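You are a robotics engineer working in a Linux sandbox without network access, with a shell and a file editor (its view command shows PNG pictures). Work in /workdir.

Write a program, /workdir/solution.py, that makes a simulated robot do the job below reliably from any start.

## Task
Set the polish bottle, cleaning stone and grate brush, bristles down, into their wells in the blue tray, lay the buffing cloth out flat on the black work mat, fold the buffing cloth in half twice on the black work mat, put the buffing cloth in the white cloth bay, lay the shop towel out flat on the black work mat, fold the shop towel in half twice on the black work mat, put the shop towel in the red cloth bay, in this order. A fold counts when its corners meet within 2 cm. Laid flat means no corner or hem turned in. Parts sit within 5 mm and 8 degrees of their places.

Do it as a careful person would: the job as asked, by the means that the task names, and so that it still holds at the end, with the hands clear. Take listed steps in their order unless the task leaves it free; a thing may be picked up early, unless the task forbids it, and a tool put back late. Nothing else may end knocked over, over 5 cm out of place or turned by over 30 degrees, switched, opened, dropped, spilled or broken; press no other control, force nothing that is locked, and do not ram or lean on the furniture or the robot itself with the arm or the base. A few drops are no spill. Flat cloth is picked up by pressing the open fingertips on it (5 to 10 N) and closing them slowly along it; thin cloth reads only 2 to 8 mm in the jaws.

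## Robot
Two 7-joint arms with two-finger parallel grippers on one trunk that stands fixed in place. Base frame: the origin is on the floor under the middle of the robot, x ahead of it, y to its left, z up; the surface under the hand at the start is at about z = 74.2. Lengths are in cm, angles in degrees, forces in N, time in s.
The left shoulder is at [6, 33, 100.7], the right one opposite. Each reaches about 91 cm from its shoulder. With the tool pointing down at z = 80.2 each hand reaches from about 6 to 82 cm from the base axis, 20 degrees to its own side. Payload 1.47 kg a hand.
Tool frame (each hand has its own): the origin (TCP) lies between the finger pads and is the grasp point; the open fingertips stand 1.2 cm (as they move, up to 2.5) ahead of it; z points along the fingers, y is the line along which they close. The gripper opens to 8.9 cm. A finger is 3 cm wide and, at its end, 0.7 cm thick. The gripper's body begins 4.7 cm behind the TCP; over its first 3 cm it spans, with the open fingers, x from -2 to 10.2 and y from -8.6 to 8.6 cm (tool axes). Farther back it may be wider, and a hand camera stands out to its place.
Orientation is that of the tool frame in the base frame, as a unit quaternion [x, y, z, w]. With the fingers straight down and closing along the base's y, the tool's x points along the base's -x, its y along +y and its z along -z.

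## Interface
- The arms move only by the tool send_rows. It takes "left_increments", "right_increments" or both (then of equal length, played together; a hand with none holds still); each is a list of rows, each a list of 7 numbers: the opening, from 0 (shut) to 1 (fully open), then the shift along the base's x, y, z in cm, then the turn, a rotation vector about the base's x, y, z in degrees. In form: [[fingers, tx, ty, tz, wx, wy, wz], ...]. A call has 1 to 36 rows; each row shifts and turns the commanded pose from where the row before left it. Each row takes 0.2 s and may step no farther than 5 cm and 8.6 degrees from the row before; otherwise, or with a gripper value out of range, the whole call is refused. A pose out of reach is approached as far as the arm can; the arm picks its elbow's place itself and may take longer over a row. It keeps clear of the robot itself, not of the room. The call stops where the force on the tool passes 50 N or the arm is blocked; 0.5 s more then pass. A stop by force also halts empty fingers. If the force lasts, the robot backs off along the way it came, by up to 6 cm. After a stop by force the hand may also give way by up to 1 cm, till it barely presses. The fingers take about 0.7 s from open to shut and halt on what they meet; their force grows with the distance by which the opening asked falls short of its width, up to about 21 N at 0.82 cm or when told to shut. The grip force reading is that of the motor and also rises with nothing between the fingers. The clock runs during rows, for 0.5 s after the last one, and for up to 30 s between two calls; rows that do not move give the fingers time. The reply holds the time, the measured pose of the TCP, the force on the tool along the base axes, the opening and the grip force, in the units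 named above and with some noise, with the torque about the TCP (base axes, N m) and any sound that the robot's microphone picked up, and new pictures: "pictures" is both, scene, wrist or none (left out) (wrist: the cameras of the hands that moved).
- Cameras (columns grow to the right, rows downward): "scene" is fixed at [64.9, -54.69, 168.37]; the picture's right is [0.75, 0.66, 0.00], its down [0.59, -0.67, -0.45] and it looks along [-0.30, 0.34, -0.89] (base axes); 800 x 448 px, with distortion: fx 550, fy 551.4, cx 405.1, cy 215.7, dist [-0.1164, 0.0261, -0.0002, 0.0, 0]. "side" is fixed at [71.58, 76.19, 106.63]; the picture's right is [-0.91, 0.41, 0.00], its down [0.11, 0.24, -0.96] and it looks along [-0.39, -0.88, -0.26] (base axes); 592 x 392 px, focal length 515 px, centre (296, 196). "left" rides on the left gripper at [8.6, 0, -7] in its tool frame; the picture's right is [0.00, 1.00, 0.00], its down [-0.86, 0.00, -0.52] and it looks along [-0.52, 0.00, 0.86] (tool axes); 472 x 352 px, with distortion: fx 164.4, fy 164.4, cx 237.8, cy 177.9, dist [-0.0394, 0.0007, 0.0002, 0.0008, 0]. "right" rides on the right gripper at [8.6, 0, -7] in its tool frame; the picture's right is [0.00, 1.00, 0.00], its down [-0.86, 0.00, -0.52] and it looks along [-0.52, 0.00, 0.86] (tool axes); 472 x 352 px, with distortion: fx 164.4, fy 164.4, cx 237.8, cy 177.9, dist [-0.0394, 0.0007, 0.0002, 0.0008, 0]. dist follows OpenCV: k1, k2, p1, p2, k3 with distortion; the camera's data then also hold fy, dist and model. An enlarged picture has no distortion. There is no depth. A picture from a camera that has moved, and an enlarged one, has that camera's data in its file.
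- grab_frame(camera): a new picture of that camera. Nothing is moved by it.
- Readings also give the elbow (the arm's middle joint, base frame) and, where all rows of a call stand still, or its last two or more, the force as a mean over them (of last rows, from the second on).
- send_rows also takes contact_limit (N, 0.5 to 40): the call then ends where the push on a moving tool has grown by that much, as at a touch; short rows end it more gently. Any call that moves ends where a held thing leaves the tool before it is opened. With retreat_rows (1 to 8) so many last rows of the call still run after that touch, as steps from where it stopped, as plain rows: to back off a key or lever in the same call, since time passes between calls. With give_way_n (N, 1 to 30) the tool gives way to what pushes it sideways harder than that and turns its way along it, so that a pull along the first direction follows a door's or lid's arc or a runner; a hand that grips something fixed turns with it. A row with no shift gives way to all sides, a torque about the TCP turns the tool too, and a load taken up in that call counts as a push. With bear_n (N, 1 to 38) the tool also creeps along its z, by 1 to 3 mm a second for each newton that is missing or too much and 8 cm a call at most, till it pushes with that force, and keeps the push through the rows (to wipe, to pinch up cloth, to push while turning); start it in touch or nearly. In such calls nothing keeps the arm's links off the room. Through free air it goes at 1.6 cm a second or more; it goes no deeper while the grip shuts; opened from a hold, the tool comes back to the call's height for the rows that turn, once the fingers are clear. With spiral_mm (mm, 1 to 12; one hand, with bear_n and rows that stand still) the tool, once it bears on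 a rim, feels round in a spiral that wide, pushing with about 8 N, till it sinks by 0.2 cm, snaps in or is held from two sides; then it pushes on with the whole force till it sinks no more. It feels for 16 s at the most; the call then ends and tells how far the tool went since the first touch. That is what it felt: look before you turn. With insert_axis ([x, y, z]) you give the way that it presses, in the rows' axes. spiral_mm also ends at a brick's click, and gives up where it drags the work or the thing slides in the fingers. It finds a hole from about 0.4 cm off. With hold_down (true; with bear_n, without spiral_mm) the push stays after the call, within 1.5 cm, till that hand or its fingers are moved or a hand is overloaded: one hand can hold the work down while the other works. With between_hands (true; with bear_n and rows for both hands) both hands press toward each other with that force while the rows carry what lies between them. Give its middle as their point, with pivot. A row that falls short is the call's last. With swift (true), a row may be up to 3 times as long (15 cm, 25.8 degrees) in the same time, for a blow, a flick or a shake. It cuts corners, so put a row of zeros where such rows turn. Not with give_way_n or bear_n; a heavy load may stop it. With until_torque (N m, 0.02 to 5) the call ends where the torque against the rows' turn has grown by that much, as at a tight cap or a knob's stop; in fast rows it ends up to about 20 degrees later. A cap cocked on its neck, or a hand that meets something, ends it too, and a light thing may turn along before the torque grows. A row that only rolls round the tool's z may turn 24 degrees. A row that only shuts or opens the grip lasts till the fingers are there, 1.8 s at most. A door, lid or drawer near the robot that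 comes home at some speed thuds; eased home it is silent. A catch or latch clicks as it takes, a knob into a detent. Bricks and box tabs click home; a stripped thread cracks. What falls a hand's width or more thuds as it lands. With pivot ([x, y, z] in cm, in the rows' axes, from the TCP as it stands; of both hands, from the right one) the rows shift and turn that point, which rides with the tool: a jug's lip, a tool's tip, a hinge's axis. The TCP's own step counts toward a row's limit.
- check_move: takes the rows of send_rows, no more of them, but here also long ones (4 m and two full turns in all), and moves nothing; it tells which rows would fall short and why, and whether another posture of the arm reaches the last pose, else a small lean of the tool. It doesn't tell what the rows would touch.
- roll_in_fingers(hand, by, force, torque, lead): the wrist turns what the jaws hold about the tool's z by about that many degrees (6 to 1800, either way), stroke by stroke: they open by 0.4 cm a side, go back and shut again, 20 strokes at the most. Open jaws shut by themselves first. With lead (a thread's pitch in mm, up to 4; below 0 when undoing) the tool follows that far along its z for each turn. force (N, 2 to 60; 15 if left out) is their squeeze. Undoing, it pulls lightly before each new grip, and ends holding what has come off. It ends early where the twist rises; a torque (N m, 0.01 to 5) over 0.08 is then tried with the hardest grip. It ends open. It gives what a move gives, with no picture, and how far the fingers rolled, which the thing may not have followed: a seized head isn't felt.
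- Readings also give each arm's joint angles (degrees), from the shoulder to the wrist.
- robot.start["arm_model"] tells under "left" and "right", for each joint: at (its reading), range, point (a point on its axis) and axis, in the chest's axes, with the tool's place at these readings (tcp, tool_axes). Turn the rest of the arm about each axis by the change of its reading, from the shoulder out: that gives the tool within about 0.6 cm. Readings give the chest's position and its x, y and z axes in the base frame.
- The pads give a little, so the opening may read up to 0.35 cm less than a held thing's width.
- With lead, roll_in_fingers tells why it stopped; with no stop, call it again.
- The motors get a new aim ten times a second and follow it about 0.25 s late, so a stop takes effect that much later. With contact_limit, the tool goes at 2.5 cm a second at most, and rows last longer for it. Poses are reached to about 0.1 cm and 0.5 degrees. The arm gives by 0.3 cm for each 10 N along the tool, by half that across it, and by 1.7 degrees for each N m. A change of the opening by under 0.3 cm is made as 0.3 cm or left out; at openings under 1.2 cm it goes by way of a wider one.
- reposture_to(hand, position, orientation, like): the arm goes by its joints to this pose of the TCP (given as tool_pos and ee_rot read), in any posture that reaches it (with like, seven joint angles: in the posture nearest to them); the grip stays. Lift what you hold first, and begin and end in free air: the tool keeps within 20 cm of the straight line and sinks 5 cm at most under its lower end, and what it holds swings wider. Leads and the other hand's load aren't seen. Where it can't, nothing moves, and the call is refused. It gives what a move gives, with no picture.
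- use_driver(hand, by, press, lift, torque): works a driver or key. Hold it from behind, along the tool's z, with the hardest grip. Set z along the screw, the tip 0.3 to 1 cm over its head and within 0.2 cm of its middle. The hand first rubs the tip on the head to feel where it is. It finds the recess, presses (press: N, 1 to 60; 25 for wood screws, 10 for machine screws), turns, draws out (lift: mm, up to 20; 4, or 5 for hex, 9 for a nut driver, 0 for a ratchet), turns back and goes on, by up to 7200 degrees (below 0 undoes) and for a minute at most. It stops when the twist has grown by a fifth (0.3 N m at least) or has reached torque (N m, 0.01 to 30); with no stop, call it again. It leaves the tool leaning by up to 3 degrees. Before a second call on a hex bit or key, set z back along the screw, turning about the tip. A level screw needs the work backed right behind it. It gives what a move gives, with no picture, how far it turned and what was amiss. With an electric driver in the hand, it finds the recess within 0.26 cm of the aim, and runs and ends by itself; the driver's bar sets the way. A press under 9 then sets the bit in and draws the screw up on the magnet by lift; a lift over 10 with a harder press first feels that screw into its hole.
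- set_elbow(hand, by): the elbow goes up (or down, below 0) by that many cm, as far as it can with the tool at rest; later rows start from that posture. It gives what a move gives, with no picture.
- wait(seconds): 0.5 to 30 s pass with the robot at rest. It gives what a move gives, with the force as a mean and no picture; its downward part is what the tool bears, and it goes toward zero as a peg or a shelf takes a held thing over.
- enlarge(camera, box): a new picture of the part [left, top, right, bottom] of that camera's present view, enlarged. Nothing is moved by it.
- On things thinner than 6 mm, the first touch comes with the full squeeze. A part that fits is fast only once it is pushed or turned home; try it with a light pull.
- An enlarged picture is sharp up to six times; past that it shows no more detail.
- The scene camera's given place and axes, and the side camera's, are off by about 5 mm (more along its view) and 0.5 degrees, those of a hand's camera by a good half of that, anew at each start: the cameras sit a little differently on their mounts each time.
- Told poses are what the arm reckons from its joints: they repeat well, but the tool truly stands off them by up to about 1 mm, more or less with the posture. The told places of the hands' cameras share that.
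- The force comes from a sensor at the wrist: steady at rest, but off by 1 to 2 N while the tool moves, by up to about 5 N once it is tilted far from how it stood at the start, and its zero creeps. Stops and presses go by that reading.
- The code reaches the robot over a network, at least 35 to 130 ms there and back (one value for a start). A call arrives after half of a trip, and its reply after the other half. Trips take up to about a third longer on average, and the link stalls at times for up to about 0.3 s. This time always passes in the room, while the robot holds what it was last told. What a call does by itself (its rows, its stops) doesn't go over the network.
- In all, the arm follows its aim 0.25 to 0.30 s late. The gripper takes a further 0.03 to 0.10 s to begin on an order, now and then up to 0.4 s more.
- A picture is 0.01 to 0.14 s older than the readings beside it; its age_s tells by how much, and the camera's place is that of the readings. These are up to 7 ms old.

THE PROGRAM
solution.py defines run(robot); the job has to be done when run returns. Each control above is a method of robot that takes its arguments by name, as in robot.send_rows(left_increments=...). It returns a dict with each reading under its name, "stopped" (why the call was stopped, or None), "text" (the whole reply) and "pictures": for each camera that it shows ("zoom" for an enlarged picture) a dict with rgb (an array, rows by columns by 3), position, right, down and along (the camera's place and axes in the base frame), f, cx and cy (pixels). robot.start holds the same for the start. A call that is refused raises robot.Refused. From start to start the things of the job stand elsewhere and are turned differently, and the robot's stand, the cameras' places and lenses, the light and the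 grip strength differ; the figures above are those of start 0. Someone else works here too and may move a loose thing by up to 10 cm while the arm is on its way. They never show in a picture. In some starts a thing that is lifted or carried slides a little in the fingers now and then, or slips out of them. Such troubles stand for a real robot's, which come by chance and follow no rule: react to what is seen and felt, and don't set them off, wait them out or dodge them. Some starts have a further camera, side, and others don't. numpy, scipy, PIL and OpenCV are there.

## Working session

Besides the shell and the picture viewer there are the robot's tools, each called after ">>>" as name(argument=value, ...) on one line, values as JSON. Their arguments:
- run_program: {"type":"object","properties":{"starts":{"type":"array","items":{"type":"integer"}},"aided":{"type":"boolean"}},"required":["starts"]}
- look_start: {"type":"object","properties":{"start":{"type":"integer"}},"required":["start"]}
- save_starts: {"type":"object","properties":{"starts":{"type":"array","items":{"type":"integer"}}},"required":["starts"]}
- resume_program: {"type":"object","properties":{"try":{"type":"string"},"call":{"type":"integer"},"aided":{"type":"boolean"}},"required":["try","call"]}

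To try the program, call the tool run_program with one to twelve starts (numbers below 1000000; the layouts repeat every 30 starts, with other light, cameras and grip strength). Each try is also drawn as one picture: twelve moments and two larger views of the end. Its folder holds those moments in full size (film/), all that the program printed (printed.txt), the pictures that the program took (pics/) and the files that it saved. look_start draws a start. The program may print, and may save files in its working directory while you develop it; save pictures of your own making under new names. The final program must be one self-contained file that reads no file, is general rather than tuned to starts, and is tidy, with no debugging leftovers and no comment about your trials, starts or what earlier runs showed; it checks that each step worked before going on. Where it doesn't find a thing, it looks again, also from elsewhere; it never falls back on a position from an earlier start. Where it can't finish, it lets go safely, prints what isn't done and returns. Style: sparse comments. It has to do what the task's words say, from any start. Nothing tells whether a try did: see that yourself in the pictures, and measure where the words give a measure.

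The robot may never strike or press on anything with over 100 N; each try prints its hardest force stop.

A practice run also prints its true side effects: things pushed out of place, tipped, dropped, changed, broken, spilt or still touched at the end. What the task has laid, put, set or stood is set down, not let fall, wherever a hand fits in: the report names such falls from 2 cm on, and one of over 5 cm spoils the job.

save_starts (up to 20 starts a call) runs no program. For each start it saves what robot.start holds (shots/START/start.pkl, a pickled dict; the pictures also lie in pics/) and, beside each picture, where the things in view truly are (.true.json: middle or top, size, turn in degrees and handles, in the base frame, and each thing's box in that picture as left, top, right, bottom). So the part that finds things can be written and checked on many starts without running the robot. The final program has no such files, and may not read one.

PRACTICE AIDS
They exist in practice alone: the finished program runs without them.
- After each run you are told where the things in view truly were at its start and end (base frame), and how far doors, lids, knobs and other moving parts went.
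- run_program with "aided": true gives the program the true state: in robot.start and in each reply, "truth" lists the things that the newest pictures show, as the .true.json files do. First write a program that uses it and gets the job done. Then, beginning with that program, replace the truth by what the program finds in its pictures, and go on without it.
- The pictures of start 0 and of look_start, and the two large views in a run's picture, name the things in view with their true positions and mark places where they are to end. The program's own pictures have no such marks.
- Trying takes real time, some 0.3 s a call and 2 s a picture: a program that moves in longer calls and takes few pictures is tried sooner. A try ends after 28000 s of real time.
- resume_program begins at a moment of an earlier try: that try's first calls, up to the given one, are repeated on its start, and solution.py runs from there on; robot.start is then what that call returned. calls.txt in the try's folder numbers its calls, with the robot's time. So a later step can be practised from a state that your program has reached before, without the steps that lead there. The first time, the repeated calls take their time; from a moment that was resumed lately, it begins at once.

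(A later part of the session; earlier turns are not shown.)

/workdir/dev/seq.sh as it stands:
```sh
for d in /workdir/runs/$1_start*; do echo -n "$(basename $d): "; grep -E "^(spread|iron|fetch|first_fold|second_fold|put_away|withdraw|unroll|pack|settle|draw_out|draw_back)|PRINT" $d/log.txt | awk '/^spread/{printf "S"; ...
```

```bash
cd /workdir; cat src/p6_cloth.py
```

```text
# ---------------------------------------------------------------- handling cloth

INSET = 1.7
# Paths of the hands: distance along the way, height, lean.
TRAIL = ((-12, 101.5, 0), (5.6, 84, 10), (9.6, 79.3, 28), (10.2, 77.1, 35))
FLIP = ((20.8, 83.5, 0), (15.9, 86.5, 0), (9.9, 85, 5), (6, 80.5, 12), (2.3, 78.3, 12))
LIFT_OFF = ((1.5, 81.4, 20), (5, 85.9, 5), (9, 88.9, 0), (10, 93.4, 0), (10, 104, 0))
SLIDE_IN = ((4, 99, 30), (11.5, 95, 30), (10.5, 91, 30), (4, 86.5, 30), (-.5, 82.5, 30), (-6.7, 77.8, 30))
# How the hands lean in the second fold; and the leans and skews of a scoop at the packet's right and far crease.
LEANS = {'left': -14, 'right': 12}
SLANTS = (((35, 0),), ((30, 9), (29, 12), (27, 14), (25, 16)))
# A packet's layers, from the top: how far their corners follow a stroke, and how high they stand.
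FOLLOW, RISE = (.75, .5, .25, 0), (1.4, 1.1, .3, 0)


class Grip:
    """A pinch at a cloth's edge: the inner finger rests on the cloth, the outer one sweeps the edge toward it."""

    def __init__(self, edge, out, yaw, layers=1, bite=BITE - .1, lean=0):
        self.edge, self.out, self.yaw, self.layers, self.bite, self.lean = edge, out, yaw, layers, bite, lean
        self.widths = np.linspace(bite + 1.3, .7, 10)

    def pose(self, width, lean, inward, height, finger):
        """The station that has the tip of the inner (1) or outer (-1) finger so far inward of the edge, and so high."""
        _, across, along = tool_axes(self.yaw, -self.out * lean).T
        tip = vec(self.edge - self.out * inward, MAT + height)
        place = tip - along * finger_reach(width) + finger * across * np.sign(across[:2] @ self.out) * width / 2
        return dict(to=place, yaw=self.yaw, lean=-self.out * lean, width=width)

    def station(self, width, above=0):
        """The hand leans just enough for the outer finger to reach the mat beside the cloth."""
        drop, steepest = (.11, 2.5) if self.layers == 1 else (.19, 6)
        return self.pose(width, min(np.degrees(drop / (width + .7)), steepest), self.bite, drop - .1 + above, 1)

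    def under(self, inward, width, above=0):
        return self.pose(width, self.lean, inward, .05 + .7 * np.sin(np.radians(self.lean)) + above, -1)

    def sweep(self):
        stations = [self.station(width) for width in self.widths]
        return [dict(rows=3)] + [dict(by=(b['to'] - a['to']) * (1, 1, 0), lean=b['lean'], width=b['width']) for a, b in zip(stations, stations[1:])]


class Folder(Bench):
    def __init__(self, robot):
        super().__init__(robot)
        self.cloth = self.last_seen = self.flat = None

    def work_spot(self):
        """Where the middle of a spread cloth is best: on the mat, in easy reach, and away from the bottle."""
        x, y = self.mat.place[:2]
        spot = vec(np.clip(47, x - np.interp(x, (51, 55), (1, 2.3)), x + 1.6), y + 2.2)
        return spot - (.6, 0) if spare_reach('left', vec(spot - (0, CLOTH / 2), MAT)) < 3 else spot

    def see(self, views, around):
        low = np.maximum(around - 26, self.mat.place[:2] - (23, 50))
        high = np.minimum(around + 26, self.mat.place[:2] + (40, 59))
        return find_sheet(self.cloth, views, Grid(low, high, .15), MAT + .1)

    def look_over(self, around, height):
        x, y = np.clip(around[0], 40, 56), around[1]
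        if y > self.mat.place[1] + 12:
            self.make_way('left')
            goals = {'left': (vec(x, y, height + 8), 270)}
        elif y < self.mat.place[1] - 20:
            goals = {'right': (vec(max(around[0], 34), y + 6, height), -270)}
        else:
            y = max(y, self.mat.place[1] - 8)
            goals = {'left': (vec(x, y + 12, height), 270), 'right': (vec(x, y - 12, height), -90)}
        self.fly(goals, 92 if len(goals) == 1 else 90)
        return [self.look(hand) for hand in goals]

    def inspect(self):
        """The cloth's whole outline, sought first where it was last known to be."""
        mat = self.mat.place[:2]
        for around in (self.last_seen, mat + (0, 34), mat, mat + (14, 36), mat + (0, 18), mat - (0, 15)):
            views = []
            for height in (94, 97, 100):
                views = views + self.look_over(around, height)
                sheet = self.see(views, around)
                if not sheet:
                    break
                around = self.last_seen = sheet.centre
                if sheet.is_whole:
                    return sheet
        raise Trouble(f'the {self.cloth.name} is not to be found')

    def close_up(self, corner, ways):
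        """An enlarged picture, by the right hand's camera from straight above, of a corner with these ways out."""
        spot = corner - 2 * ways.sum(0)
        yaw = -90 if spot[1] > self.tray.place[1] + 9 else -270
        self.fly({'right': (vec(np.clip(spot[0], 32, 62), spot[1] + 8.6 * toward(yaw)[1], 92), yaw)}, 90)
        pixel = np.clip(self.look('right').project(vec(spot, MAT + 1))[0], (62, 46), (410, 306))
        box = [int(v) for v in vec(pixel - (62, 46), pixel + (62, 46))]
        view = View(self.call_camera('enlarge', 'right', box=box), self.mounts['right'])
        HOOK(self, 'close', 'right', corner, ways)
        return view

    def lower_corner(self, sheet, k):
        """Where a near corner of the bottom layer is: as on the flat cloth, unless that has been moved."""
        return self.flat.corners[k] if norm(self.flat.corners[k] - sheet.corners[k]) < 3 else sheet.corners[k]

    def aim(self, sheet, grips_on, is_held=False):
        """Hovers over the grips that grips_on names for an outline, and returns them as seen from there."""
        grips = grips_on(sheet)
        if len(grips) > 1 and norm(grips['left'].edge - grips['right'].edge) < 18:
            raise Trouble('there is no room for both hands on the cloth')
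        self.fly({h: (vec(g.station(4)['to'][:2], 86), g.yaw) for h, g in grips.items()}, 86)
        closer = self.see(sheet.views + [self.look(h) for h in grips], sheet.centre)
        if closer and max(norm(grips[h].edge - g.edge) for h, g in grips_on(closer).items()) < (2.5 if is_held else 1.5):
            return grips_on(closer)
        if not is_held:
            raise Trouble('the cloth is not where it was')
        return grips

    def pinch(self, grips, force=6):
        self.move({h: [g.station(g.widths[0], above) for above in (4, .8)] for h, g in grips.items()})
        self.move({h: [dict(g.station(g.widths[0], .25), rows=2), dict(rows=1)] for h, g in grips.items()})
        self.move({h: g.sweep() for h, g in grips.items()}, bear_n=force, may_empty=True)
        self.move({h: [dict(by=-(.04 + .03 * force) * self.axes(h)[:, 2], rows=2)] for h in grips}, may_empty=True)
        self.shut(list(grips))

    def shut(self, hands, thickest=FULL_WIDTH):
        """Shuts the jaws hard: on soft cloth they may halt early, and then need a new run at it."""
        loose = hands
        for again in range(4):
            if again:
                self.move({h: [dict(width=self.opening(h) + .4)] for h in loose}, may_empty=True)
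            self.move({h: [dict(width=0)] for h in loose}, may_empty=True)
            loose = [h for h in loose if self.now[h + '_gripper_force'] < 11 or self.opening(h) > thickest]
            if not loose:
                break

    def check_pinch(self, hands):
        if any(self.opening(h) < .08 or self.width[h] > 0 for h in hands):
            raise Trouble('the cloth is not in the fingers')

    def corner_grip(self, sheet, side, end, yaw):
        """The grip on that side of the outline, as near to its first (0) or second (1) corner as the mat's edge allows."""
        out = sheet.outs[side]
        places = [sheet.corners[(side + end) % 4] + leftward(out) * inset * (1 - 2 * end) for inset in INSET + np.arange(0, 4, .3)]
        grips = [Grip(sheet.edge(place, out), out, yaw + wrap(bearing(out) + 90 - yaw, 180)) for place in places]
        return min(grips, key=lambda grip: self.astride(grip, 1))

    def astride(self, grip, axis):
        """Whether the fingers would work across the mat's near or far edge (0), or across its right or left one (1)."""
        feet = grip.edge + rectangle(5.5, 3.2, (-1.25, 0)) @ (grip.out, leftward(grip.out))
        return len(set(np.abs((feet - self.mat.place[:2]) @ self.mat.axes[:2, axis]) < MAT_RIM[0][axis])) > 1

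    def far_grips(self, sheet):
        return {'right': self.corner_grip(sheet, 1, 0, -90), 'left': self.corner_grip(sheet, 1, 1, 270)}

    def take_far_hem(self, sheet, give):
        """Lifts the far hem a little, and returns how far to the left of its middle the hands hold it."""
        grips, out = self.aim(sheet, self.far_grips), sheet.outs[1]
        self.pinch(grips)
        self.check_pinch(HANDS)
        self.move({h: [dict(by=vec(-out * give, 3))] for h in HANDS}, step=2)
        lopsided = (grips['left'].edge + grips['right'].edge - sheet.corners[FAR_RIGHT] - sheet.corners[FAR_LEFT]) @ leftward(out) / 2
        return lopsided * (abs(lopsided) > .25)

    def tighten(self, most):
        """Draws the hem between the hands straight, and returns half their distance."""
        along = unit(self.place('left') - self.place('right'))
        self.move({h: [dict(by=SIDE[h] * along * most / 2, rows=int(most / .25))] for h in HANDS}, contact_limit=2)
        pull = (self.force('right') - self.force('left')) @ along / 2
        self.move({h: [dict(by=-SIDE[h] * along * np.clip((pull - .5) * .04, 0, .3), rows=2)] for h in HANDS})
        self.check_pinch(HANDS)
        return norm(self.place('left') - self.place('right')) / 2

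    def carry_hem(self, half, stations, **options):
        """Moves the hem between the hands through stations of its middle, its outward bearing, and a lean along that."""
        paths = {h: [] for h in HANDS}
        for middle, angle, lean in stations:
            for h, yaw in zip(HANDS, (270, -90)):
                place = middle + vec(leftward(toward(angle)), 0) * SIDE[h] * half
                paths[h].append(dict(to=place, yaw=yaw + angle, lean=toward(angle) * lean + reaching_lean(h, place) * (place[2] > 85)))
        self.move(paths, **options)
        self.check_pinch(HANDS)

    def press(self, strokes, shift=None, layers=1, lean=(0, 0), **options):
        """Shut fingers come down on the cloth along their stations, press on it, and draw it along."""
        paths = {}
        for h, (way, yaw) in strokes.items():
            axes = tool_axes(yaw, lean)
            tip = axes[:, 2] * finger_reach(0) - UP * (np.abs(axes[2, :2]) @ (1.5, .7))
            paths[h] = [dict(to=vec(xy, MAT - .1 + .1 * layers + up) - tip, yaw=yaw, lean=lean, width=0, rows=2) for xy, up in way]
        self.move({h: [dict(path[0], z=80)] + path for h, path in paths.items()}, may_empty=True)
        self.move({h: [dict(rows=2)] + ([dict(by=vec(shift[h], 0), rows=int(2 * norm(shift[h])) + 1)] if shift else []) for h in strokes},
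                  bear_n=3, may_empty=True, **options)

    def press_drag(self, strokes, *how):
        self.press(strokes, *how)
        self.move({h: [dict(by=.6 * UP, rows=2), dict(z=80)] for h in strokes}, may_empty=True)

    def slip_off(self, hands):
        self.move({h: [dict(width=1.8, rows=2), dict(by=-3 * self.axes(h)[:, 2], rows=2), dict(z=82, lean=(0, 0))] for h in hands}, may_empty=True)

    def shortfall(self, sheet):
        return -spare_reach('right', self.far_grips(sheet)['right'].station(4)['to'])

    def fetch(self, sheet):
        """Draws the far hem toward the right hand's reach with a left fingertip on a corner; it must not cross the mat's edge."""
        self.make_way('left')
        need, (x, y) = self.shortfall(sheet) + 1.5, self.mat.place[:2]
        left_lags = bearing(sheet.outs[1]) < -12 and sheet.tips[NEAR_LEFT][0] > max(34, x - 15)
        k, side = (NEAR_LEFT, 2) if left_lags else (NEAR_RIGHT, 0)
        spot = sheet.tips[k] - vec(1.1, 1.7) @ sheet.ways_out(k)
        nearest = max(29, x - (20 if spot[1] > y + 18.3 else 16))
        shift = vec(max(nearest - spot[0], sheet.sides[side] - CLOTH - min(need / .6, 10)), min(y + 21.5 - sheet.rim[:, 1].min(), 0))
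        if shift[0] > -3:
            spot = sheet.corners[FAR_RIGHT] - 2.2 * (sheet.outs[0] + sheet.outs[1])
            aside = np.clip(sheet.corners[FAR_RIGHT][1] - y - 18, 0, need / .75)
            shift = -vec(np.clip((need - aside * .75) / .6, 0, max(sheet.sides[0] - 19.5, 2)), aside)
        self.fly({'left': (vec(spot, 86), 270)}, 86)
        self.press_drag({'left': ([(spot, 0)], 270)}, {'left': shift})
        self.last_seen = sheet.centre + shift / 2

    def spread(self, sheet, aside):
        """Lifts the cloth by its far corners till it hangs free, and lays it out trailing."""
        lopsided = self.take_far_hem(sheet, 1)
        half = self.tighten(3)
        spot = self.last_seen = self.work_spot() + (0, aside + lopsided - self.cloth.drift + .5 * (self.room_on_mat(sheet.centre) < 3))
        middle, angle = (self.place('left') + self.place('right')) / 2, bearing(self.place('left') - self.place('right')) - 90
        self.carry_hem(half, [(vec(max(middle[0] - 10, 36), middle[1] - 2, 104), angle, 0), (vec(max(spot[0] - 17, 27.5), spot[1], 104), 0, 0)], step=3)
        self.carry_hem(half, [(vec(spot + (x, 0), z), 0, lean) for x, z, lean in TRAIL], step=2)
        self.slip_off(HANDS)

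    def unroll(self, sheet, turned_in):
        """Brushes far corners outward, just above the cloth, to open what lies turned over there."""
        paths, low = {}, MAT + finger_reach(0) + .2
        for k, missing in turned_in.items():
            h, way = 'right' if k == FAR_RIGHT else 'left', unit(missing)
            middle = sheet.corners[k] - leftward(way) * (vec(1.2, 1.8) @ sheet.ways_out(k) @ leftward(way))
            start, end = middle - way * (norm(missing) + 2.2), middle + way * (norm(missing) - .3)
            end = end - way * max(1.6 - self.room_on_mat(end), 0)
            yaw = wrist_yaw(h, middle, bearing(way) + 90, 180, 90 + 180 * SIDE[h])
            paths[h] = [dict(to=vec(start, low + .8), yaw=yaw, lean=(0, 0), width=0), dict(z=low, rows=3), dict(rows=1),
                        dict(to=vec(end, low), rows=10), dict(by=UP, rows=2), dict(z=82)]
        self.fly({h: (path[0]['to'] + 5 * UP, path[0]['yaw']) for h, path in paths.items()}, 86)
        self.move(paths, may_empty=True)

    def iron(self, sheet):
        """Presses out the arch that the pinch leaves along the far hem, and takes up the slack at the near corners."""
        out = sheet.outs[1]
        for marks in ((.065, .66), (.34, .935)):
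            edges = [sheet.edge(sheet.corners[FAR_RIGHT] + leftward(out) * mark * sheet.sides[1], out) for mark in marks]
            self.press_drag({h: ([(edge - out * inward, up) for inward, up in ((.7, 1.6), (1.2, .7), (1.5, .15))], yaw + bearing(out))
                             for h, yaw, edge in zip(('right', 'left'), (-90, 270), edges)})
        self.draw_back(sheet, 1.6)

    def draw_back(self, sheet, length):
< truncated lines 254-333 >
...e))]}, step=2)
        if self.shows(self.place('right')[:2] + Grid((-3, 1), (4, 4), .25).xy.reshape(-1, 2) @ (far, out)) > 10:
            self.move(back, step=2, may_empty=True)
            raise Trouble('a layer has stayed on the mat')
        return {'right': inset, 'left': inset + apart}

    def second_fold(self, sheet, bite):
        """Right end onto left end. A stiff cloth is set down a little short and then brushed open."""
        from_hem = self.take_right_end(sheet, bite)
        goal, ahead, across, paths = self.lower_corner(sheet, NEAR_LEFT), sheet.outs[2], -leftward(sheet.outs[2]), {}
        for h in HANDS:
            line = goal + across * (from_hem[h] + self.cloth.setback)
            short = (.45 + .65 * (bite - self.cloth.bite)) * (self.cloth.is_stiff and h == 'right')
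            paths[h] = [dict(to=vec(line - ahead * (s + short * (CLOTH / 2 - s) / 11.6), z), yaw=bearing(across) + 180 * (h == 'left'),
                             lean=across * LEANS[h] - ahead * lean) for s, z, lean in FLIP]
        self.last_seen = sheet.centre + ahead * CLOTH / 4
        self.move(paths, step=2)
        self.check_pinch(HANDS)
        self.smooth_off(ahead, {'left': (BITE + .5, 1.2), 'right': (bite + .5, .45)})
        self.move({h: [dict(by=vec(-across * LEANS[h] / 3, 4), lean=(0, 0))] for h in HANDS})
        self.park('left')
        if self.cloth.is_stiff:
            HOOK(self, 'unbrushed')
            low = MAT + finger_reach(0) + .55
            self.go('right', *[dict(to=vec(goal + across * INSET - ahead * s, low + up), width=0, rows=rows)
                               for s, up, rows in ((6, 4, 1), (6, .2, 3), (5, 0, 2), (1.5, 0, 6), (.8, .8, 2), (.8, 4, 1))], may_empty=True)

    def shows(self, spots):
        """On how many of these spots of the mat the right hand's camera sees the cloth."""
        view = View(self.call_camera('grab_frame', 'right'), self.mounts['right'])
        uv, seen = view.project(layers((spots, MAT + .1)))
        share = colour(self.cloth.tint, view.sample(uv[None]))[0] * seen
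        SEEN(self, 'behind', share.sum(), seen.sum())
        return share.sum()

    def crease_grip(self, edge, out, slants):
        """The scoop at this edge with the first lean, and skew toward the right, that the arm reaches."""
        for lean, skew in slants:
            way = toward(bearing(out) - skew)
            if spare_reach('right', vec(edge + way * (.6 + WRIST * np.sin(np.radians(lean))), MAT)) > .3:
                break
        return Grip(edge, way, bearing(way) - 90, lean=lean)

    def scoop(self, grip):
        """One finger slides under the crease, the other comes down on it, and the jaws shut on all its layers."""
        first, last = vec(1.5, 4.5), vec(1.8, 1.3)
        for _ in range(3):
            stages = [grip.under(*stage) for stage in np.linspace(first, last, 11)]
            self.go('right', dict(stages[0], rows=6), dict(rows=1), *stages[1:], dict(rows=1), may_empty=True)
            self.go('right', dict(grip.under(last[0], .4), width=0), may_empty=True)
            if self.now['right_gripper_force'] < 11 or self.opening('right') > .55:
                self.shut(['right'], .55)
            HOOK(self, 'closed')
            if self.opening('right') < .7:
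                break
            last -= (.3, .15)

    def unhook(self, grip):
        self.go('right', dict(grip.under(1.6, 3, .2), rows=3), dict(grip.under(-1, 3, .2), rows=5), may_empty=True)

    def lift_packet(self, sheet, side):
        """Takes the packet by the crease on that side while the left hand holds it still, and lifts it till it hangs free."""
        out = sheet.outs[side]
        place = sheet.corners[NEAR_LEFT] + sheet.outs[1 - side] * 6.3 + out * CLOTH / 2
        grip = self.aim(sheet, lambda s: {'right': self.crease_grip(s.edge(place, out), out, SLANTS[side])})['right']
        self.go('right', grip.under(-1, 4.5, 5), grip.under(-.8, 4.5, .6), dict(grip.under(-.6, 4.5), rows=3))
        pin, yaw = sheet.edge(place, -out) + out * 3.9, bearing(out) + 360 - 180 * side
        self.fly({'left': (vec(pin - out * 5, 86), yaw)}, 88)
        self.press({'left': ([(pin, 1.2), (pin, .3)], yaw)}, None, 4, out * 12, hold_down=True)
        self.go('left', dict(rows=3), bear_n=12, hold_down=True, may_empty=True)
        self.scoop(grip)
        is_held = self.opening('right') > (self.cloth.packed if side == FAR else .08)
        if not is_held:
            self.unhook(grip)
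        self.go('left', dict(by=.6 * UP, rows=2), dict(by=vec(-out, 1.2), width=1.4, rows=3), dict(by=vec(-out * 2, 1.5), rows=2),
                dict(by=vec(sheet.outs[2] * 10 - out * 4, 8), lean=(0, 0)), may_empty=True)
        HOOK(self, 'scooped')
        self.park('left')
        if not is_held:
            raise Trouble('not all layers of the crease are in the fingers')
        stations = [dict(to=vec(self.place('right')[:2] - out * back, z), lean=-out * lean) for back, z, lean in LIFT_OFF]
        self.go('right', *stations[:2], step=2)
        if side == FAR and self.shows(grip.edge + Grid((-1.8, 0), (-.3, 5), .25).xy.reshape(-1, 2) @ (out, leftward(out))) > 2:
            self.go('right', stations[0], dict(grip.under(1.8, .4, .5), width=0), step=2, may_empty=True)
            self.unhook(grip)
            raise Trouble('a layer has stayed on the mat')
        self.go('right', *stations[2:], step=2)
        self.go('right', dict(yaw=min(self.yaw('right'), -130)))
        self.raise_elbow('right')

    def put_away(self, sheet, side):
        """Draws the packet in over the bay's outer wall, so that it lies down in one piece."""
        self.refit_tray()
        self.lift_packet(sheet, side)
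        end = np.sign(self.cloth.bay[0])
        outward, yaw = self.tray.axes[:2, 0] * end, bearing(self.tray.axes[:, 0]) - 180 - 90 * end
        bay = self.last_seen = self.in_tray(self.cloth.bay - (0, end * (side == FAR)))[:2]
        self.go('right', dict(to=vec(max(bay[0], 40), bay[1], 104), yaw=yaw), step=3)
        self.raise_elbow('right', 8)
        HOOK(self, 'over')
        tilt = end * toward(np.clip(bearing(bay - SHOULDER['right']), -4, 4))
        self.go('right', *[dict(to=vec(bay + outward * s, z), lean=tilt * lean) for s, z, lean in SLIDE_IN], step=1.5)
        self.check_pinch(['right'])
        self.go('right', dict(by=vec(-outward * .4, .3), width=2.4, rows=2), dict(by=vec(-outward, 2), rows=3), dict(by=3 * UP),
                dict(z=92, lean=(0, 0)), may_empty=True)

    def square_up(self, sheet):
        """Measures how far apart the packet's four corners lie, and strokes the upper layers onto the bottom one if need be."""
        bottom, ways = self.lower_corner(sheet, NEAR_LEFT), sheet.ways_out(NEAR_LEFT)
        lead = vec(0, 1)
        for _ in range(2):
            view = self.close_up(bottom, ways)
            ends = sorted((ways @ (end - bottom) for end in raised_corners(self.cloth, view, bottom, ways)), key=lambda end: end[1])
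            if not ends:
                return
            top = ends[0]
            lead = np.clip(ends[1] - top, (-1, 0), (.7, 3)) if len(ends) > 1 else lead
            corners = np.array([top, top + lead, (top + lead) / 2, (0, 0)])
            shift, gap = best_stroke(corners, FOLLOW, RISE), widest_gap(np.c_[corners, RISE])
            SEEN(self, 'corners', np.array(ends), bottom, ways, gap, shift)
            spot = bottom + (top - np.where(shift < -.4, 5.5, 2.6)) @ ways
            if not 1.85 < gap < 3.2 or norm(shift) < .4 or self.room_on_mat(np.array([spot, spot + shift @ ways])) < 2:
                return
            self.stroke(spot, (shift + .15 * unit(shift)) @ ways, wrist_yaw('right', spot, bearing(ways[0]), 180, -270))
            STEP(self, 'square', None)

    def stroke(self, spot, shift, yaw):
        """Draws the top of the packet along with the right hand's fingertips."""
        self.fly({'right': (vec(max(spot[0], 30), spot[1], 90), yaw)}, 90)
        self.press_drag({'right': ([(spot, 1.2), (spot, .3)], yaw)}, {'right': shift}, 4, (-15 * (spot[0] < 32), 0))
        self.go('right', dict(to=vec(max(spot[0], 32), spot[1], 90), lean=(0, 0)))

    def room_on_mat(self, points):
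        return room_within(points, self.mat, 2 * MAT_RIM[0])

    def room_in_bay(self, points):
        return room_within(points, Pose(self.in_tray(self.cloth.bay), self.tray.axes), BAY_SIZE)

    def settle(self, sheet, side):
        """Strokes the top corner of the packet in the bay back onto the others: the layers fan out as it is carried."""
        ways = self.tray.axes[:2, :2].T * np.sign(self.cloth.bay[0]) * [[1], [-1 if side == FAR else 1]]
        corner = sheet.corners[(sheet.corners @ ways.sum(0)).argmax()]
        for again in range(3):
            corners = stepped_corners(self.cloth, self.close_up(corner, ways), corner, ways)
            if not again and not self.cloth.is_stiff:  # its top hem hardly shows, and the scoop draws it in
                corners[0, 0] = min(corners[0, 0], corners[2, 0] - 2)
            shift = best_stroke(corners, (.9, .6, 0), (.9, .6, 0))
            SEEN(self, 'steps', corners, corner, ways, shift)
            spot = corner + (corners[0] - np.where(shift < -.4, 5.5, 2.8)) @ ways
            if not 1.3 < widest_gap(corners) < 6 or norm(shift) < .4 or self.room_in_bay(np.array([spot, spot + shift @ ways])) < 2:
                return
            self.stroke(spot, shift @ ways, bearing(self.tray.axes[:, 0]) - 270)
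        self.close_up(corner, ways)  # DEV

    def lay_down(self):
        """Lowers whatever cloth the hands hold onto the mat and lets it go."""
        holding = [h for h in HANDS if self.width[h] < .1 and self.opening(h) > .08]
        if holding and min(self.place(h)[2] for h in holding) > 81:
            shift = self.work_spot() - np.mean([self.place(h)[:2] for h in holding], 0)
            if norm(shift) > 20:
                self.move({h: [dict(z=104, lean=(0, 0)), dict(by=vec(shift - (6, 0), 0))] for h in holding}, step=3)
                shift = vec(12, 0)
            self.move({h: [dict(by=vec(shift * .8, 0), z=78.5)] for h in holding}, step=2)
            self.last_seen = self.work_spot()
        elif holding:
            self.move({h: [dict(z=min(self.place(h)[2], 77.8))] for h in holding}, step=2, may_empty=True)

    def withdraw(self):
        """Opens the hands a little and takes them up and apart, the left one first."""
        def rise(hand):
            here = self.place(hand)
            inward = unit(SHOULDER[hand] - here[:2]) * np.clip(4 - spare_reach(hand, here), 0, 4)
            self.go(hand, dict(width=max(self.width[hand], 1.8), rows=2), dict(by=-2 * self.axes(hand)[:, 2] + vec(inward, 0), rows=2),
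                    dict(z=max(here[2], 84)), may_empty=True)
        for step in (self.lay_down, lambda: rise('left'), lambda: self.park('left'), lambda: rise('right')):
            try:
                step()
            except Trouble as trouble:
                print(f'While letting go: {trouble}')

    def lay_flat_or_fold(self, sheet, tries):
        on_mat = self.room_on_mat(sheet.rim) > -.5 and self.shortfall(sheet) < 0
        off_bottle = sheet.corners[NEAR_RIGHT][1] - self.in_tray(BOTTLE.well)[1] - (BITE - self.cloth.bite) / 2
        square = abs(bearing(-sheet.outs[3])) < 3.5 and norm(sheet.centre - self.work_spot()) < 2.2 and off_bottle > 8.9
        in_place = on_mat and (square or tries['spread'] > 1 and off_bottle > 8.6)
        turned_in = sheet.turned_in(1.1 if tries['iron'] else 2.5)
        is_ironed = in_place and tries['iron'] and sheet.is_flat() and (tries['unroll'] or not turned_in)
        if is_ironed and sheet.bow()[0] > 1.45 and tries['hem'] < 2:
            tries['hem'] += 1
            self.draw_out(sheet)
        elif is_ironed:
            STEP(self, 'flat', sheet)
            tries['true up'] = tries['fold'] = tries['lift'] = 0
            self.first_fold(sheet)
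        elif in_place and turned_in and tries['spread'] and tries['unroll'] < 2 and sheet.measures(CLOTH - 1.5, CLOTH, 4.5):
            tries['unroll'] += 1
            self.unroll(sheet, turned_in)
        elif in_place and sheet.measures(CLOTH, CLOTH, 3.2) and tries['iron'] < 2:
            tries['iron'] += 1
            self.iron(sheet)
        elif self.shortfall(sheet) > -.7:
            self.fetch(sheet)
        elif on_mat and any(self.astride(grip, 0) for grip in self.far_grips(sheet).values()) and tries['draw'] < 2:
            tries['draw'] += 1
            self.draw_back(sheet, 2.5)
        else:
            astray = max(sheet.rim[:, 1].max() - self.mat.place[1] - MAT_RIM[0, 1], 0) - max(9 - off_bottle, 0)
            if tries['spread'] and abs(astray) < 2.5:
                tries['aside'] = np.clip(tries['aside'] - astray, -2, 2)
            tries['spread'] += 1
            tries['iron'], tries['unroll'], tries['hem'], self.flat = 0, 0, 0, None
            self.spread(sheet, tries['aside'])

    def pack(self, cloth):
        """Takes the cloth into its bay, each step chosen by the outline that the last one left; tells whether it lies well there."""
        self.cloth, self.flat, side, tries = cloth, None, None, Counter()
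        self.last_seen = self.mat.place[:2] + cloth.bay * (1.4, 0) + (3, 36)
        while tries['step'] < 30 and tries['trouble'] < 6:
            tries['step'] += 1
            try:
                sheet = self.inspect()
                if self.room_in_bay(sheet.centre) > 0:
                    STEP(self, 'square' if tries['settle'] else 'bay', sheet)
                    if tries['settle'] or self.room_in_bay(sheet.rim) < -1.5:
                        return self.room_in_bay(sheet.rim) > -.8 and sheet.measures(CLOTH / 2, CLOTH / 2, 2.5)
                    tries['settle'] += 1
                    self.settle(sheet, side)
                elif self.flat and sheet.area < 300:
                    STEP(self, 'fold2', sheet)
                    self.park('left')
                    if not cloth.is_stiff and not tries['lift']:
                        self.square_up(sheet)
                    tries['lift'] += 1
                    side = FAR if tries['lift'] == tries['fold'] == 1 else RIGHT
                    self.put_away(sheet, side)
                elif self.flat and sheet.measures(CLOTH / 2 + .3, CLOTH + .2, 4.5):
                    STEP(self, 'fold1', sheet)
                    tries['true up'] += 1
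                    if tries['true up'] > 2 or not self.true_up(sheet, 1.2 if tries['fold'] else 1.9):
                        tries['true up'], tries['fold'] = 0, tries['fold'] + 1
                        self.second_fold(sheet, min(cloth.bite + .6 * (tries['fold'] - 1), BITE))
                else:
                    self.lay_flat_or_fold(sheet, tries)
            except Trouble as trouble:
                print(f'{cloth.name}: {trouble}')
                tries['trouble'] += 1
                self.withdraw()
        raise Trouble(f'the {cloth.name} is not folded in its bay')
```

```bash
cd /workdir; sed -n 250,338p src/p6_cloth.py; cat src/p9_run.py
```

```text
                             for h, yaw, edge in zip(('right', 'left'), (-90, 270), edges)})
        self.draw_back(sheet, 1.6)

    def draw_back(self, sheet, length):
        """Draws the near corners toward the robot and a little apart."""
        out, yaws = sheet.outs[1], {h: 90 + 180 * SIDE[h] + bearing(sheet.outs[1]) for h in HANDS}
        spots = {h: sheet.corners[k] - 2 * sheet.ways_out(k).sum(0) for h, k in (('right', NEAR_RIGHT), ('left', NEAR_LEFT))}
        self.fly({h: (vec(spots[h], 80), yaws[h]) for h in HANDS}, 80)
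        self.press_drag({h: ([(spots[h], .15)], yaws[h]) for h in HANDS}, {h: -length * out + .4 * SIDE[h] * leftward(out) for h in HANDS})

    def draw_out(self, sheet):
        """Draws the slack out of the near hem where it lags most."""
        (lag, edge), out = sheet.bow(), sheet.outs[3]
        hand, spot = 'left' if edge[1] > sheet.centre[1] else 'right', edge - 1.3 * out
        yaw = 90 + 180 * SIDE[hand] + bearing(-out)
        self.fly({hand: (vec(spot, 80), yaw)}, 80)
        self.press_drag({hand: ([(spot, .15)], yaw)}, {hand: out * (lag - .3)})

    def crimp(self, sheet):
        """Leaves a slight ridge by the near right corner, so that this layer will later rise in the pinch with the one above."""
        grip = self.corner_grip(sheet, 0, 0, 0)
        over, wide, narrow = (grip.pose(width, 0, BITE, height, 1) for width, height in ((2.8, .8), (2.8, .1), (1.2, .1)))
        self.fly({'right': (wide['to'] + 5 * UP, grip.yaw)}, 86)
        if self.cloth.is_stiff:
            self.pinch({'right': Grip(grip.edge, grip.out, grip.yaw, 1, 1.7)})
        else:
            self.go('right', over, dict(wide, rows=3))
            self.go('right', dict(rows=3), dict(by=(narrow['to'] - wide['to']) * (1, 1, 0), width=1.2, rows=5), bear_n=6, may_empty=True)
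        self.go('right', dict(by=vec(grip.out * .4, 1.5), width=1.8, rows=2), dict(z=84, lean=(0, 0)), may_empty=True)

    def smooth_off(self, ahead, strokes):
        """Lets a turned-over edge go, strokes it open with the trailing fingers by these lengths, and presses it down to these heights."""
        paths = {}
        for h, (length, height) in strokes.items():
            low = MAT + finger_reach(2.4) + height
            paths[h] = [dict(by=vec(ahead * .8, 0), width=2.4, rows=2),
                        dict(by=vec(ahead * (length - 2.2), 0), z=low + 1, lean=self.lean(h) - ahead * (self.lean(h) @ ahead), rows=3),
                        dict(by=vec(ahead * 1.2, 0), z=low + .4, rows=3), dict(by=vec(ahead * .2, 0), z=low, rows=3), dict(rows=2),
                        dict(by=vec(ahead * .3, 1), rows=2), dict(z=82)]
        self.move(paths, may_empty=True)

    def first_fold(self, sheet):
        """Far corners onto near corners."""
        self.flat = sheet
        self.crimp(sheet)
        lopsided = self.take_far_hem(sheet, 1.5)
        half = self.tighten(1.5)
        out = sheet.outs[3]
        right, left = (np.array(self.cloth.trims) + [(0, lopsided - half), (0, lopsided + half)]) @ (-out, leftward(-out))
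        goal = sheet.corners[[NEAR_LEFT, NEAR_RIGHT]].mean(0) + (right + left) / 2
        self.last_seen = goal - out * CLOTH / 4
        self.carry_hem(norm(left - right) / 2, [(vec(goal - out * s, z), bearing(left - right) - 90, lean) for s, z, lean in FLIP], step=2)
        self.smooth_off(out, {h: (3.5, .15) for h in HANDS})

    def true_up(self, sheet, play):
        """Draws the upper layer back, with two fingertips near the crease, if it stands well out over the lower one."""
        corners = {'right': NEAR_RIGHT, 'left': NEAR_LEFT}
        misses = {h: sheet.corners[k] - self.lower_corner(sheet, k) for h, k in corners.items()}
        if max(map(norm, misses.values())) < play:
            return False
        spots = {h: sheet.corners[k] - vec(9.5, 3.5) @ sheet.ways_out(k) for h, k in corners.items()}
        self.fly({h: (vec(spot, 84), 90 + 180 * SIDE[h]) for h, spot in spots.items()}, 86)
        self.press_drag({h: ([(spot, 1), (spot, .3)], 90 + 180 * SIDE[h]) for h, spot in spots.items()},
                        {h: -.8 * miss + (0, .2) for h, miss in misses.items()}, 2)
        return True

    def take_right_end(self, sheet, bite):
        """Pinches both layers by the hem and by the crease, and lifts them a little. The hands lean apart, to have room so close together."""
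        start, out, far = self.lower_corner(sheet, NEAR_RIGHT), sheet.outs[0], leftward(sheet.outs[0])
        self.pinch(self.aim(sheet, lambda s: {'right': Grip(s.edge(start + far * INSET, out), out, bearing(far), 2, bite)}), self.cloth.bear)
        HOOK(self, 'right')
        inset = (self.place('right')[:2] - start) @ far
        if not (.17 if self.cloth.is_stiff else .25) < self.opening('right') < 1.2:
            raise Trouble('the two layers are not both in the fingers')
        self.go('right', dict(by=vec(-far * .65, 0), z=77.3, lean=far * 15, rows=3))
        place = sheet.corners[FAR_RIGHT] - far * 3.3
        self.pinch(self.aim(sheet, lambda s: {'left': Grip(s.edge(place, out) + far * 1.5, out, bearing(far) + 180, 2, BITE)}, True), self.cloth.bear)
        HOOK(self, 'left')
        self.check_pinch(HANDS)
        apart = (self.place('left') - self.place('right'))[:2] @ far + .5
        share = np.clip((spare_reach('left', self.place('left')) - 2) / 5, 0, 1)
        back = {h: [dict(to=self.place(h) + vec(-out * .9, .5), lean=self.lean(h))] for h in HANDS}
        self.move({'left': [dict(by=vec(-out * 1.8 + far * .6 * share, 3), lean=far * LEANS['left'] * share)],
                   'right': [dict(by=vec(-out * 1.8 + far * .1 * share, 3), lean=far * (15 - 3 * share))]}, step=2)
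        if self.shows(self.place('right')[:2] + Grid((-3, 1), (4, 4), .25).xy.reshape(-1, 2) @ (far, out)) > 10:
            self.move(back, step=2, may_empty=True)
            raise Trouble('a layer has stayed on the mat')
        return {'right': inset, 'left': inset + apart}



# ---------------------------------------------------------------- the job

def run(robot):
    folder, to_do = Folder(robot), list(PARTS + CLOTHS)
    try:
        views = folder.survey()
        for part in PARTS:
            folder.stow(part, views)
            to_do.remove(part)
        folder.park('right')
        folder.calibrate_left()
        for cloth in CLOTHS:
            if not folder.pack(cloth):
                print(f'Not done: the {cloth.name} is at its bay, but does not lie in it as a neat packet.')
            to_do.remove(cloth)
    except Trouble as trouble:
        print(f'Stopped: {trouble}. Not done: {", ".join(thing.name for thing in to_do)}.')
    folder.back_off()
```

```bash
cd /workdir; ls runs/120_start20 | head -30; grep -v '^RESULT   ' runs/120_start20/log.txt | tail -60 | cut -c1-260
```

```text
calls.txt
film
film.png
log.txt
pics
printed.txt
solution.py
v003.pkl
v005.pkl
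v007.pkl
v009.pkl
v011.pkl
v013.pkl
v025.pkl
v027.pkl
v029.pkl
v031.pkl
v043.pkl
v045.pkl
v047.pkl
v049.pkl
v061.pkl
v063.pkl
v066.pkl
v068.pkl
v070.pkl
v072.pkl
v073.pkl
v086.pkl
v087.pkl
   #575 t1034.7 send  l [41.99 37.91 97.99] F[-0.4, -0.1, -0.1] op 1.79 gf 0.0 ey 37 j7 1 J[19, -23, -24, 136, -10] 
   #576 t1036.4 send  r [ 56.47 -20.25  86.04] F[-1.0, 0.0, -0.5] op 1.79 gf 0.1 ey -32 j7 -76 J[-2, 18, 17, 114, -7] 
inspect ()
   #577 t1039.4 send  l [49.83  3.43 94.06] F[-0.1, 0.5, 0.2] op 1.79 gf 0.1 ey 27 j7 125 J[32, 13, 3, 106, -1] r [ 49.78 -20.57  93.95] F[-0.8, 0.1, -0.5] op 1.79 gf 0.0 ey -31 j7 -74 J[-2, -1, 18, 123, 0] 
   #578 look left
   #579 look right
 -> inspect [area 346 corners [[48.8, -24.3], [58.3, -21.6], [55.4, 8.0], [40.6, 2.1]] sides [ 9.91 29.73 16.01 27.62] gaps [0.31 0.55 1.43 0.3 ]]
spread ([area 346 corners [[48.8, -24.3], [58.3, -21.6], [55.4, 8.0], [40.6, 2.1]] sides [ 9.91 29.73 16.01 27.62] gaps [0.31 0.55 1.43 0.3 ]] 0.71)
aim ([area 346 corners [[48.8, -24.3], [58.3, -21.6], [55.4, 8.0], [40.6, 2.1]] sides [ 9.91 29.73 16.01 27.62] gaps [0.31 0.55 1.43 0.3 ]] )
   #580 t1041.1 send  l [54.57  3.5  85.9 ] F[-0.8, 0.3, -0.3] op 1.79 gf 0.0 ey 24 j7 127 J[30, 25, 1, 102, 0] r [ 56.65 -20.09  85.9 ] F[-1.1, 0.0, -0.6] op 1.79 gf 0.1 ey -32 j7 -76 J[-4, 18, 20, 113, -8] 
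   #581 look right
   #582 look left
PRINT shop towel: the cloth is not where it was
withdraw ()
   #583 t1042.8 send  l [54.59  3.46 86.  ] F[-0.5, 0.3, 0.5] op 1.79 gf 0.0 ey 24 j7 127 J[30, 25, 1, 102, 0] 
   #584 t1046.2 send  l [41.98 38.1  97.95] F[-0.5, 1.1, 0.4] op 1.79 gf 0.1 ey 37 j7 -0 J[16, -23, -21, 136, -8] 
   #585 t1047.9 send  r [ 56.55 -20.06  86.04] F[-1.3, 0.1, -0.7] op 1.79 gf 0.1 ey -32 j7 -76 J[-4, 18, 20, 114, -8] 
inspect ()
   #586 t1050.9 send  l [49.86  3.31 93.98] F[-0.1, 0.1, 0.2] op 1.79 gf 0.0 ey 27 j7 125 J[27, 13, 8, 105, -2] r [ 49.83 -20.57  93.89] F[-0.5, -0.2, -0.7] op 1.79 gf 0.1 ey -32 j7 -75 J[-6, -1, 21, 123, 1] 
   #587 look left
   #588 look right
 -> inspect [area 344 corners [[48.8, -24.2], [58.4, -21.8], [55.3, 7.8], [40.5, 1.9]] sides [ 9.93 29.76 15.98 27.41] gaps [0.27 0.67 1.42 0.29]]
spread ([area 344 corners [[48.8, -24.2], [58.4, -21.8], [55.3, 7.8], [40.5, 1.9]] sides [ 9.93 29.76 15.98 27.41] gaps [0.27 0.67 1.42 0.29]] 0.43)
aim ([area 344 corners [[48.8, -24.2], [58.4, -21.8], [55.3, 7.8], [40.5, 1.9]] sides [ 9.93 29.76 15.98 27.41] gaps [0.27 0.67 1.42 0.29]] )
   #589 t1052.4 send  l [54.51  3.69 86.  ] F[-0.7, 0.3, 0.1] op 1.79 gf 0.0 ey 25 j7 129 J[26, 25, 5, 102, -3] r [ 56.52 -20.28  85.96] F[-1.2, -0.1, -1.0] op 1.79 gf 0.0 ey -32 j7 -76 J[-4, 18, 20, 114, -8] 
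   #590 look right
   #591 look left
PRINT shop towel: the cloth is not where it was
withdraw ()
   #592 t1054.3 send  l [54.43  3.68 86.08] F[-0.6, 0.4, 0.2] op 1.79 gf 0.2 ey 25 j7 129 J[27, 25, 5, 102, -3] 
   #593 t1057.8 send  l [41.93 38.06 97.97] F[-0.6, 0.2, 0.1] op 1.79 gf 0.0 ey 35 j7 -3 J[9, -22, -15, 136, -6] 
   #594 t1059.5 send  r [ 56.55 -20.28  86.06] F[-0.9, 0.1, -1.0] op 1.79 gf 0.2 ey -32 j7 -76 J[-4, 18, 20, 114, -8] 
inspect ()
   #595 t1063.3 send  l [49.83  3.37 93.98] F[-0.3, 0.4, 0.2] op 1.79 gf 0.0 ey 28 j7 126 J[21, 13, 14, 106, -3] r [ 49.73 -20.7   93.92] F[-1.1, 0.1, -0.8] op 1.79 gf 0.1 ey -32 j7 -74 J[-6, -1, 21, 123, 0] 
   #596 look left
   #597 look right
 -> inspect [area 346 corners [[48.7, -24.2], [58.3, -21.9], [55.7, 7.8], [40.6, 2.0]] sides [ 9.82 29.82 16.25 27.45] gaps [0.31 0.62 1.44 0.22]]
spread ([area 346 corners [[48.7, -24.2], [58.3, -21.9], [55.7, 7.8], [40.6, 2.0]] sides [ 9.82 29.82 16.25 27.45] gaps [0.31 0.62 1.44 0.22]] 0.08)
aim ([area 346 corners [[48.7, -24.2], [58.3, -21.9], [55.7, 7.8], [40.6, 2.0]] sides [ 9.82 29.82 16.25 27.45] gaps [0.31 0.62 1.44 0.22]] )
   #598 t1065.5 send  l [54.52  3.47 86.02] F[-0.4, 0.3, 0.1] op 1.79 gf 0.1 ey 25 j7 129 J[23, 25, 9, 102, -5] r [ 56.57 -20.37  86.02] F[-0.6, -0.3, -0.9] op 1.79 gf 0.1 ey -32 j7 -75 J[-4, 18, 20, 114, -8] 
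   #599 look right
   #600 look left
PRINT shop towel: the cloth is not where it was
withdraw ()
   #601 t1068.0 send  l [54.63  3.52 85.99] F[-0.7, 0.5, 0.0] op 1.79 gf 0.1 ey 25 j7 129 J[24, 25, 9, 102, -5] 
   #602 t1071.4 send  l [42.   37.95 97.97] F[-0.7, 0.4, -0.1] op 1.79 gf 0.0 ey 35 j7 -4 J[5, -21, -12, 136, -4] 
   #603 t1073.1 send  r [ 56.59 -20.34  86.01] F[-1.0, 0.1, -0.9] op 1.79 gf 0.2 ey -32 j7 -75 J[-4, 18, 20, 113, -8] 
PRINT {cloth.name} is not folded in its bay')
<run_path>.Trouble: the shop towel is not folded in its bay

Traceback (most recent call last):
  File "solution.py", line 1766, in run
    for cloth in CLOTHS: log('RESULT packed', b.pack(cloth))
                                              ~~~~~~^^^^^^^
  File "solution.py", line 1687, in f
    out = g(*a, **k)
  File "solution.py", line 1626, in pack
    raise Trouble(f'the {cloth.name} is not folded in its bay')
<run_path>.Trouble: the shop towel is not folded in its bay
```

```bash
cd /workdir; sh dev/seq.sh 120 | cut -c1-400; python3 dev/tb.py 120 green fold2,bay,square | cut -c1-220; python3 dev/tb.py 120 yellow fold2,bay,square | cut -c1-220
```

```text
120_start18: !! | Si12Ps | ffffSi12P!wPs
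120_start19:  | Si12Ps | fSSui12P!wPs
120_start20:  | Si12Ps | S!wSSSSSSSSSSSSSSSSSSS!wS!wS!wS!wS!w!
120_start21:  | Si12Ps | ffffSi12Ps
120_start22:  | Si12Ps | fffSi12P!wPs
120_start23:  | Si12Ps | ffffSi12P!wPs
120_start24:  | Si12Ps | fffSi12Ps
120_start25:  | ffSi12Ps | ffffSi12Ps
120_start26:  | Si12Ps | fSi12Ps
120_start27:  | Si12P!wPs | fSi12Ps
120_start28:  | Si12Ps | ffSi12Ps
120_start29:  | Si12Ps | fSi12Ps
18 fol(-6,5,2|1,0,1|-12,6)1.4 fol(11,0,1|5,1,1|-9,6)2.1 bay(2,-24,3|0,-23,0|-20,3)3.7 squ(-26,20,4|-22,19,2|-28,20)3.4
19 fol(-21,-7,15|-8,-15,5|-1,9)2.7 fol(-36,-1,15|-30,-4,3|-13,13)3.9 bay(-48,-20,30|-45,-18,14|-13,13)6.0 squ(-9,10,16|-28,4,6|-7,22)2.9
20
21 fol(-10,11,3|10,3,0|-6,9)2.2 bay(-2,-25,3|-4,-9,0|10,-5)2.5 squ(2,-6,4|0,5,1|13,6)1.6
22 fol(-18,5,4|-2,-2,2|-13,6)1.9 fol(-28,6,5|-13,3,5|-12,6)2.9 bay(-19,-22,6|-16,-19,4|-24,4)3.0 squ(-16,11,4|-15,11,3|-23,11)3.0
23 fol(-7,5,4|-2,2,0|-16,8)1.8 fol(-42,5,3|-37,3,3|-21,8)4.2 bay(-29,-14,6|-32,-12,3|-17,6)3.4 squ(-6,19,4|-14,19,2|-5,24)2.6
24 fol(-4,2,4|6,-4,0|-12,7)2.1 bay(10,-2,7|1,-1,2|-3,-7)1.4 squ(10,-2,7|1,-1,2|-3,-7)1.4
25 fol(-7,6,3|-4,9,0|1,-1)1.1 bay(-3,-22,7|-13,-21,0|-4,-10)2.5 squ(2,-3,5|-10,-8,1|-1,-4)1.4
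26 fol(-3,2,4|1,-2,2|-10,5)1.3 bay(-2,-16,5|-4,-10,3|-5,-11)1.7 squ(0,-1,5|-2,0,2|-4,-2)0.6
27 fol(-3,4,4|0,7,1|-2,7)0.7 bay(2,-19,7|7,-4,2|-12,-11)2.1 squ(11,4,16|11,4,0|-9,-2)2.5
28 fol(-2,-18,5|7,-13,0|-11,3)2.4 bay(19,-22,9|4,-14,6|-6,-14)3.0 squ(-14,-6,7|-20,-3,6|-21,-6)2.2
29 fol(0,10,1|1,12,-1|0,-1)1.3 bay(-13,-8,1|-27,-14,7|-4,-6)3.1 squ(2,2,3|-22,-10,0|-4,-5)2.7
18 fol(-8,-12,15|2,2,10|3,-6)2.1 squ(5,2,13|-5,4,9|5,4)1.4 bay(19,-14,15|-8,-16,10|0,-10)2.8 squ(4,-4,17|-10,-14,9|0,-9)1.9
19 fol(-2,-7,16|6,2,11|-6,1)1.8 bay(20,-18,14|-12,-11,12|-13,-17)3.5 squ(-11,-8,15|-20,-9,11|-13,-16)2.5
20 fol(-2,-3,15|1,3,11|-7,-3)1.5 bay(7,-15,14|-8,-13,11|2,-10)2.2 squ(14,11,14|-7,-3,10|3,-5)2.6
21 fol(-5,-22,15|4,-2,12|-2,-5)2.7 squ(4,2,14|-10,7,10|2,0)1.7 bay(14,-11,15|12,9,11|2,-10)2.3 squ(23,9,14|17,9,14|2,-3)2.8
22 fol(1,-20,13|-1,-1,2|-4,-4)2.4 squ(8,4,16|-1,1,3|4,-4)1.8 bay(23,-11,19|18,4,7|1,-11)3.2 squ(20,11,21|12,10,1|-1,-7)3.4
23 fol(-3,-2,12|6,0,9|-5,-3)1.4 bay(3,-20,13|2,0,6|0,-12)2.4 squ(5,0,15|2,9,5|0,-6)1.6
24 fol(-2,-3,14|4,4,10|-3,1)1.4 bay(-4,-23,10|-10,-9,8|-3,-11)2.5 squ(1,-3,12|-16,-9,8|-5,-11)2.0
25 fol(0,-20,16|2,-1,9|-2,-3)2.6 squ(9,0,17|-2,3,9|3,-2)1.9 bay(20,-14,17|0,-6,10|0,-11)3.0 squ(9,-1,19|-5,0,10|0,-10)2.2
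26 fol(-7,-10,13|3,0,11|-8,0)1.8 bay(41,-6,17|35,-2,31|2,-14)4.7 squ(31,0,33|23,-1,28|0,-13)4.5
27 fol(4,-10,16|5,2,10|-3,-5)1.9 fol(6,-11,14|6,1,9|-2,-5)1.9 bay(-1,-27,10|-10,-9,10|-8,-5)2.9 squ(-13,6,10|-13,11,9|-11,4)1.9
28 fol(1,-5,13|10,0,10|1,0)1.4 bay(16,-24,14|-5,-2,10|-5,-10)3.2 squ(-2,10,19|-4,18,16|-5,-5)2.7
29 fol(-5,-7,14|3,7,10|7,-7)1.7 bay(8,-23,14|-17,-17,7|2,-11)2.8 squ(6,-6,14|-18,-15,7|1,-11)2.7
```

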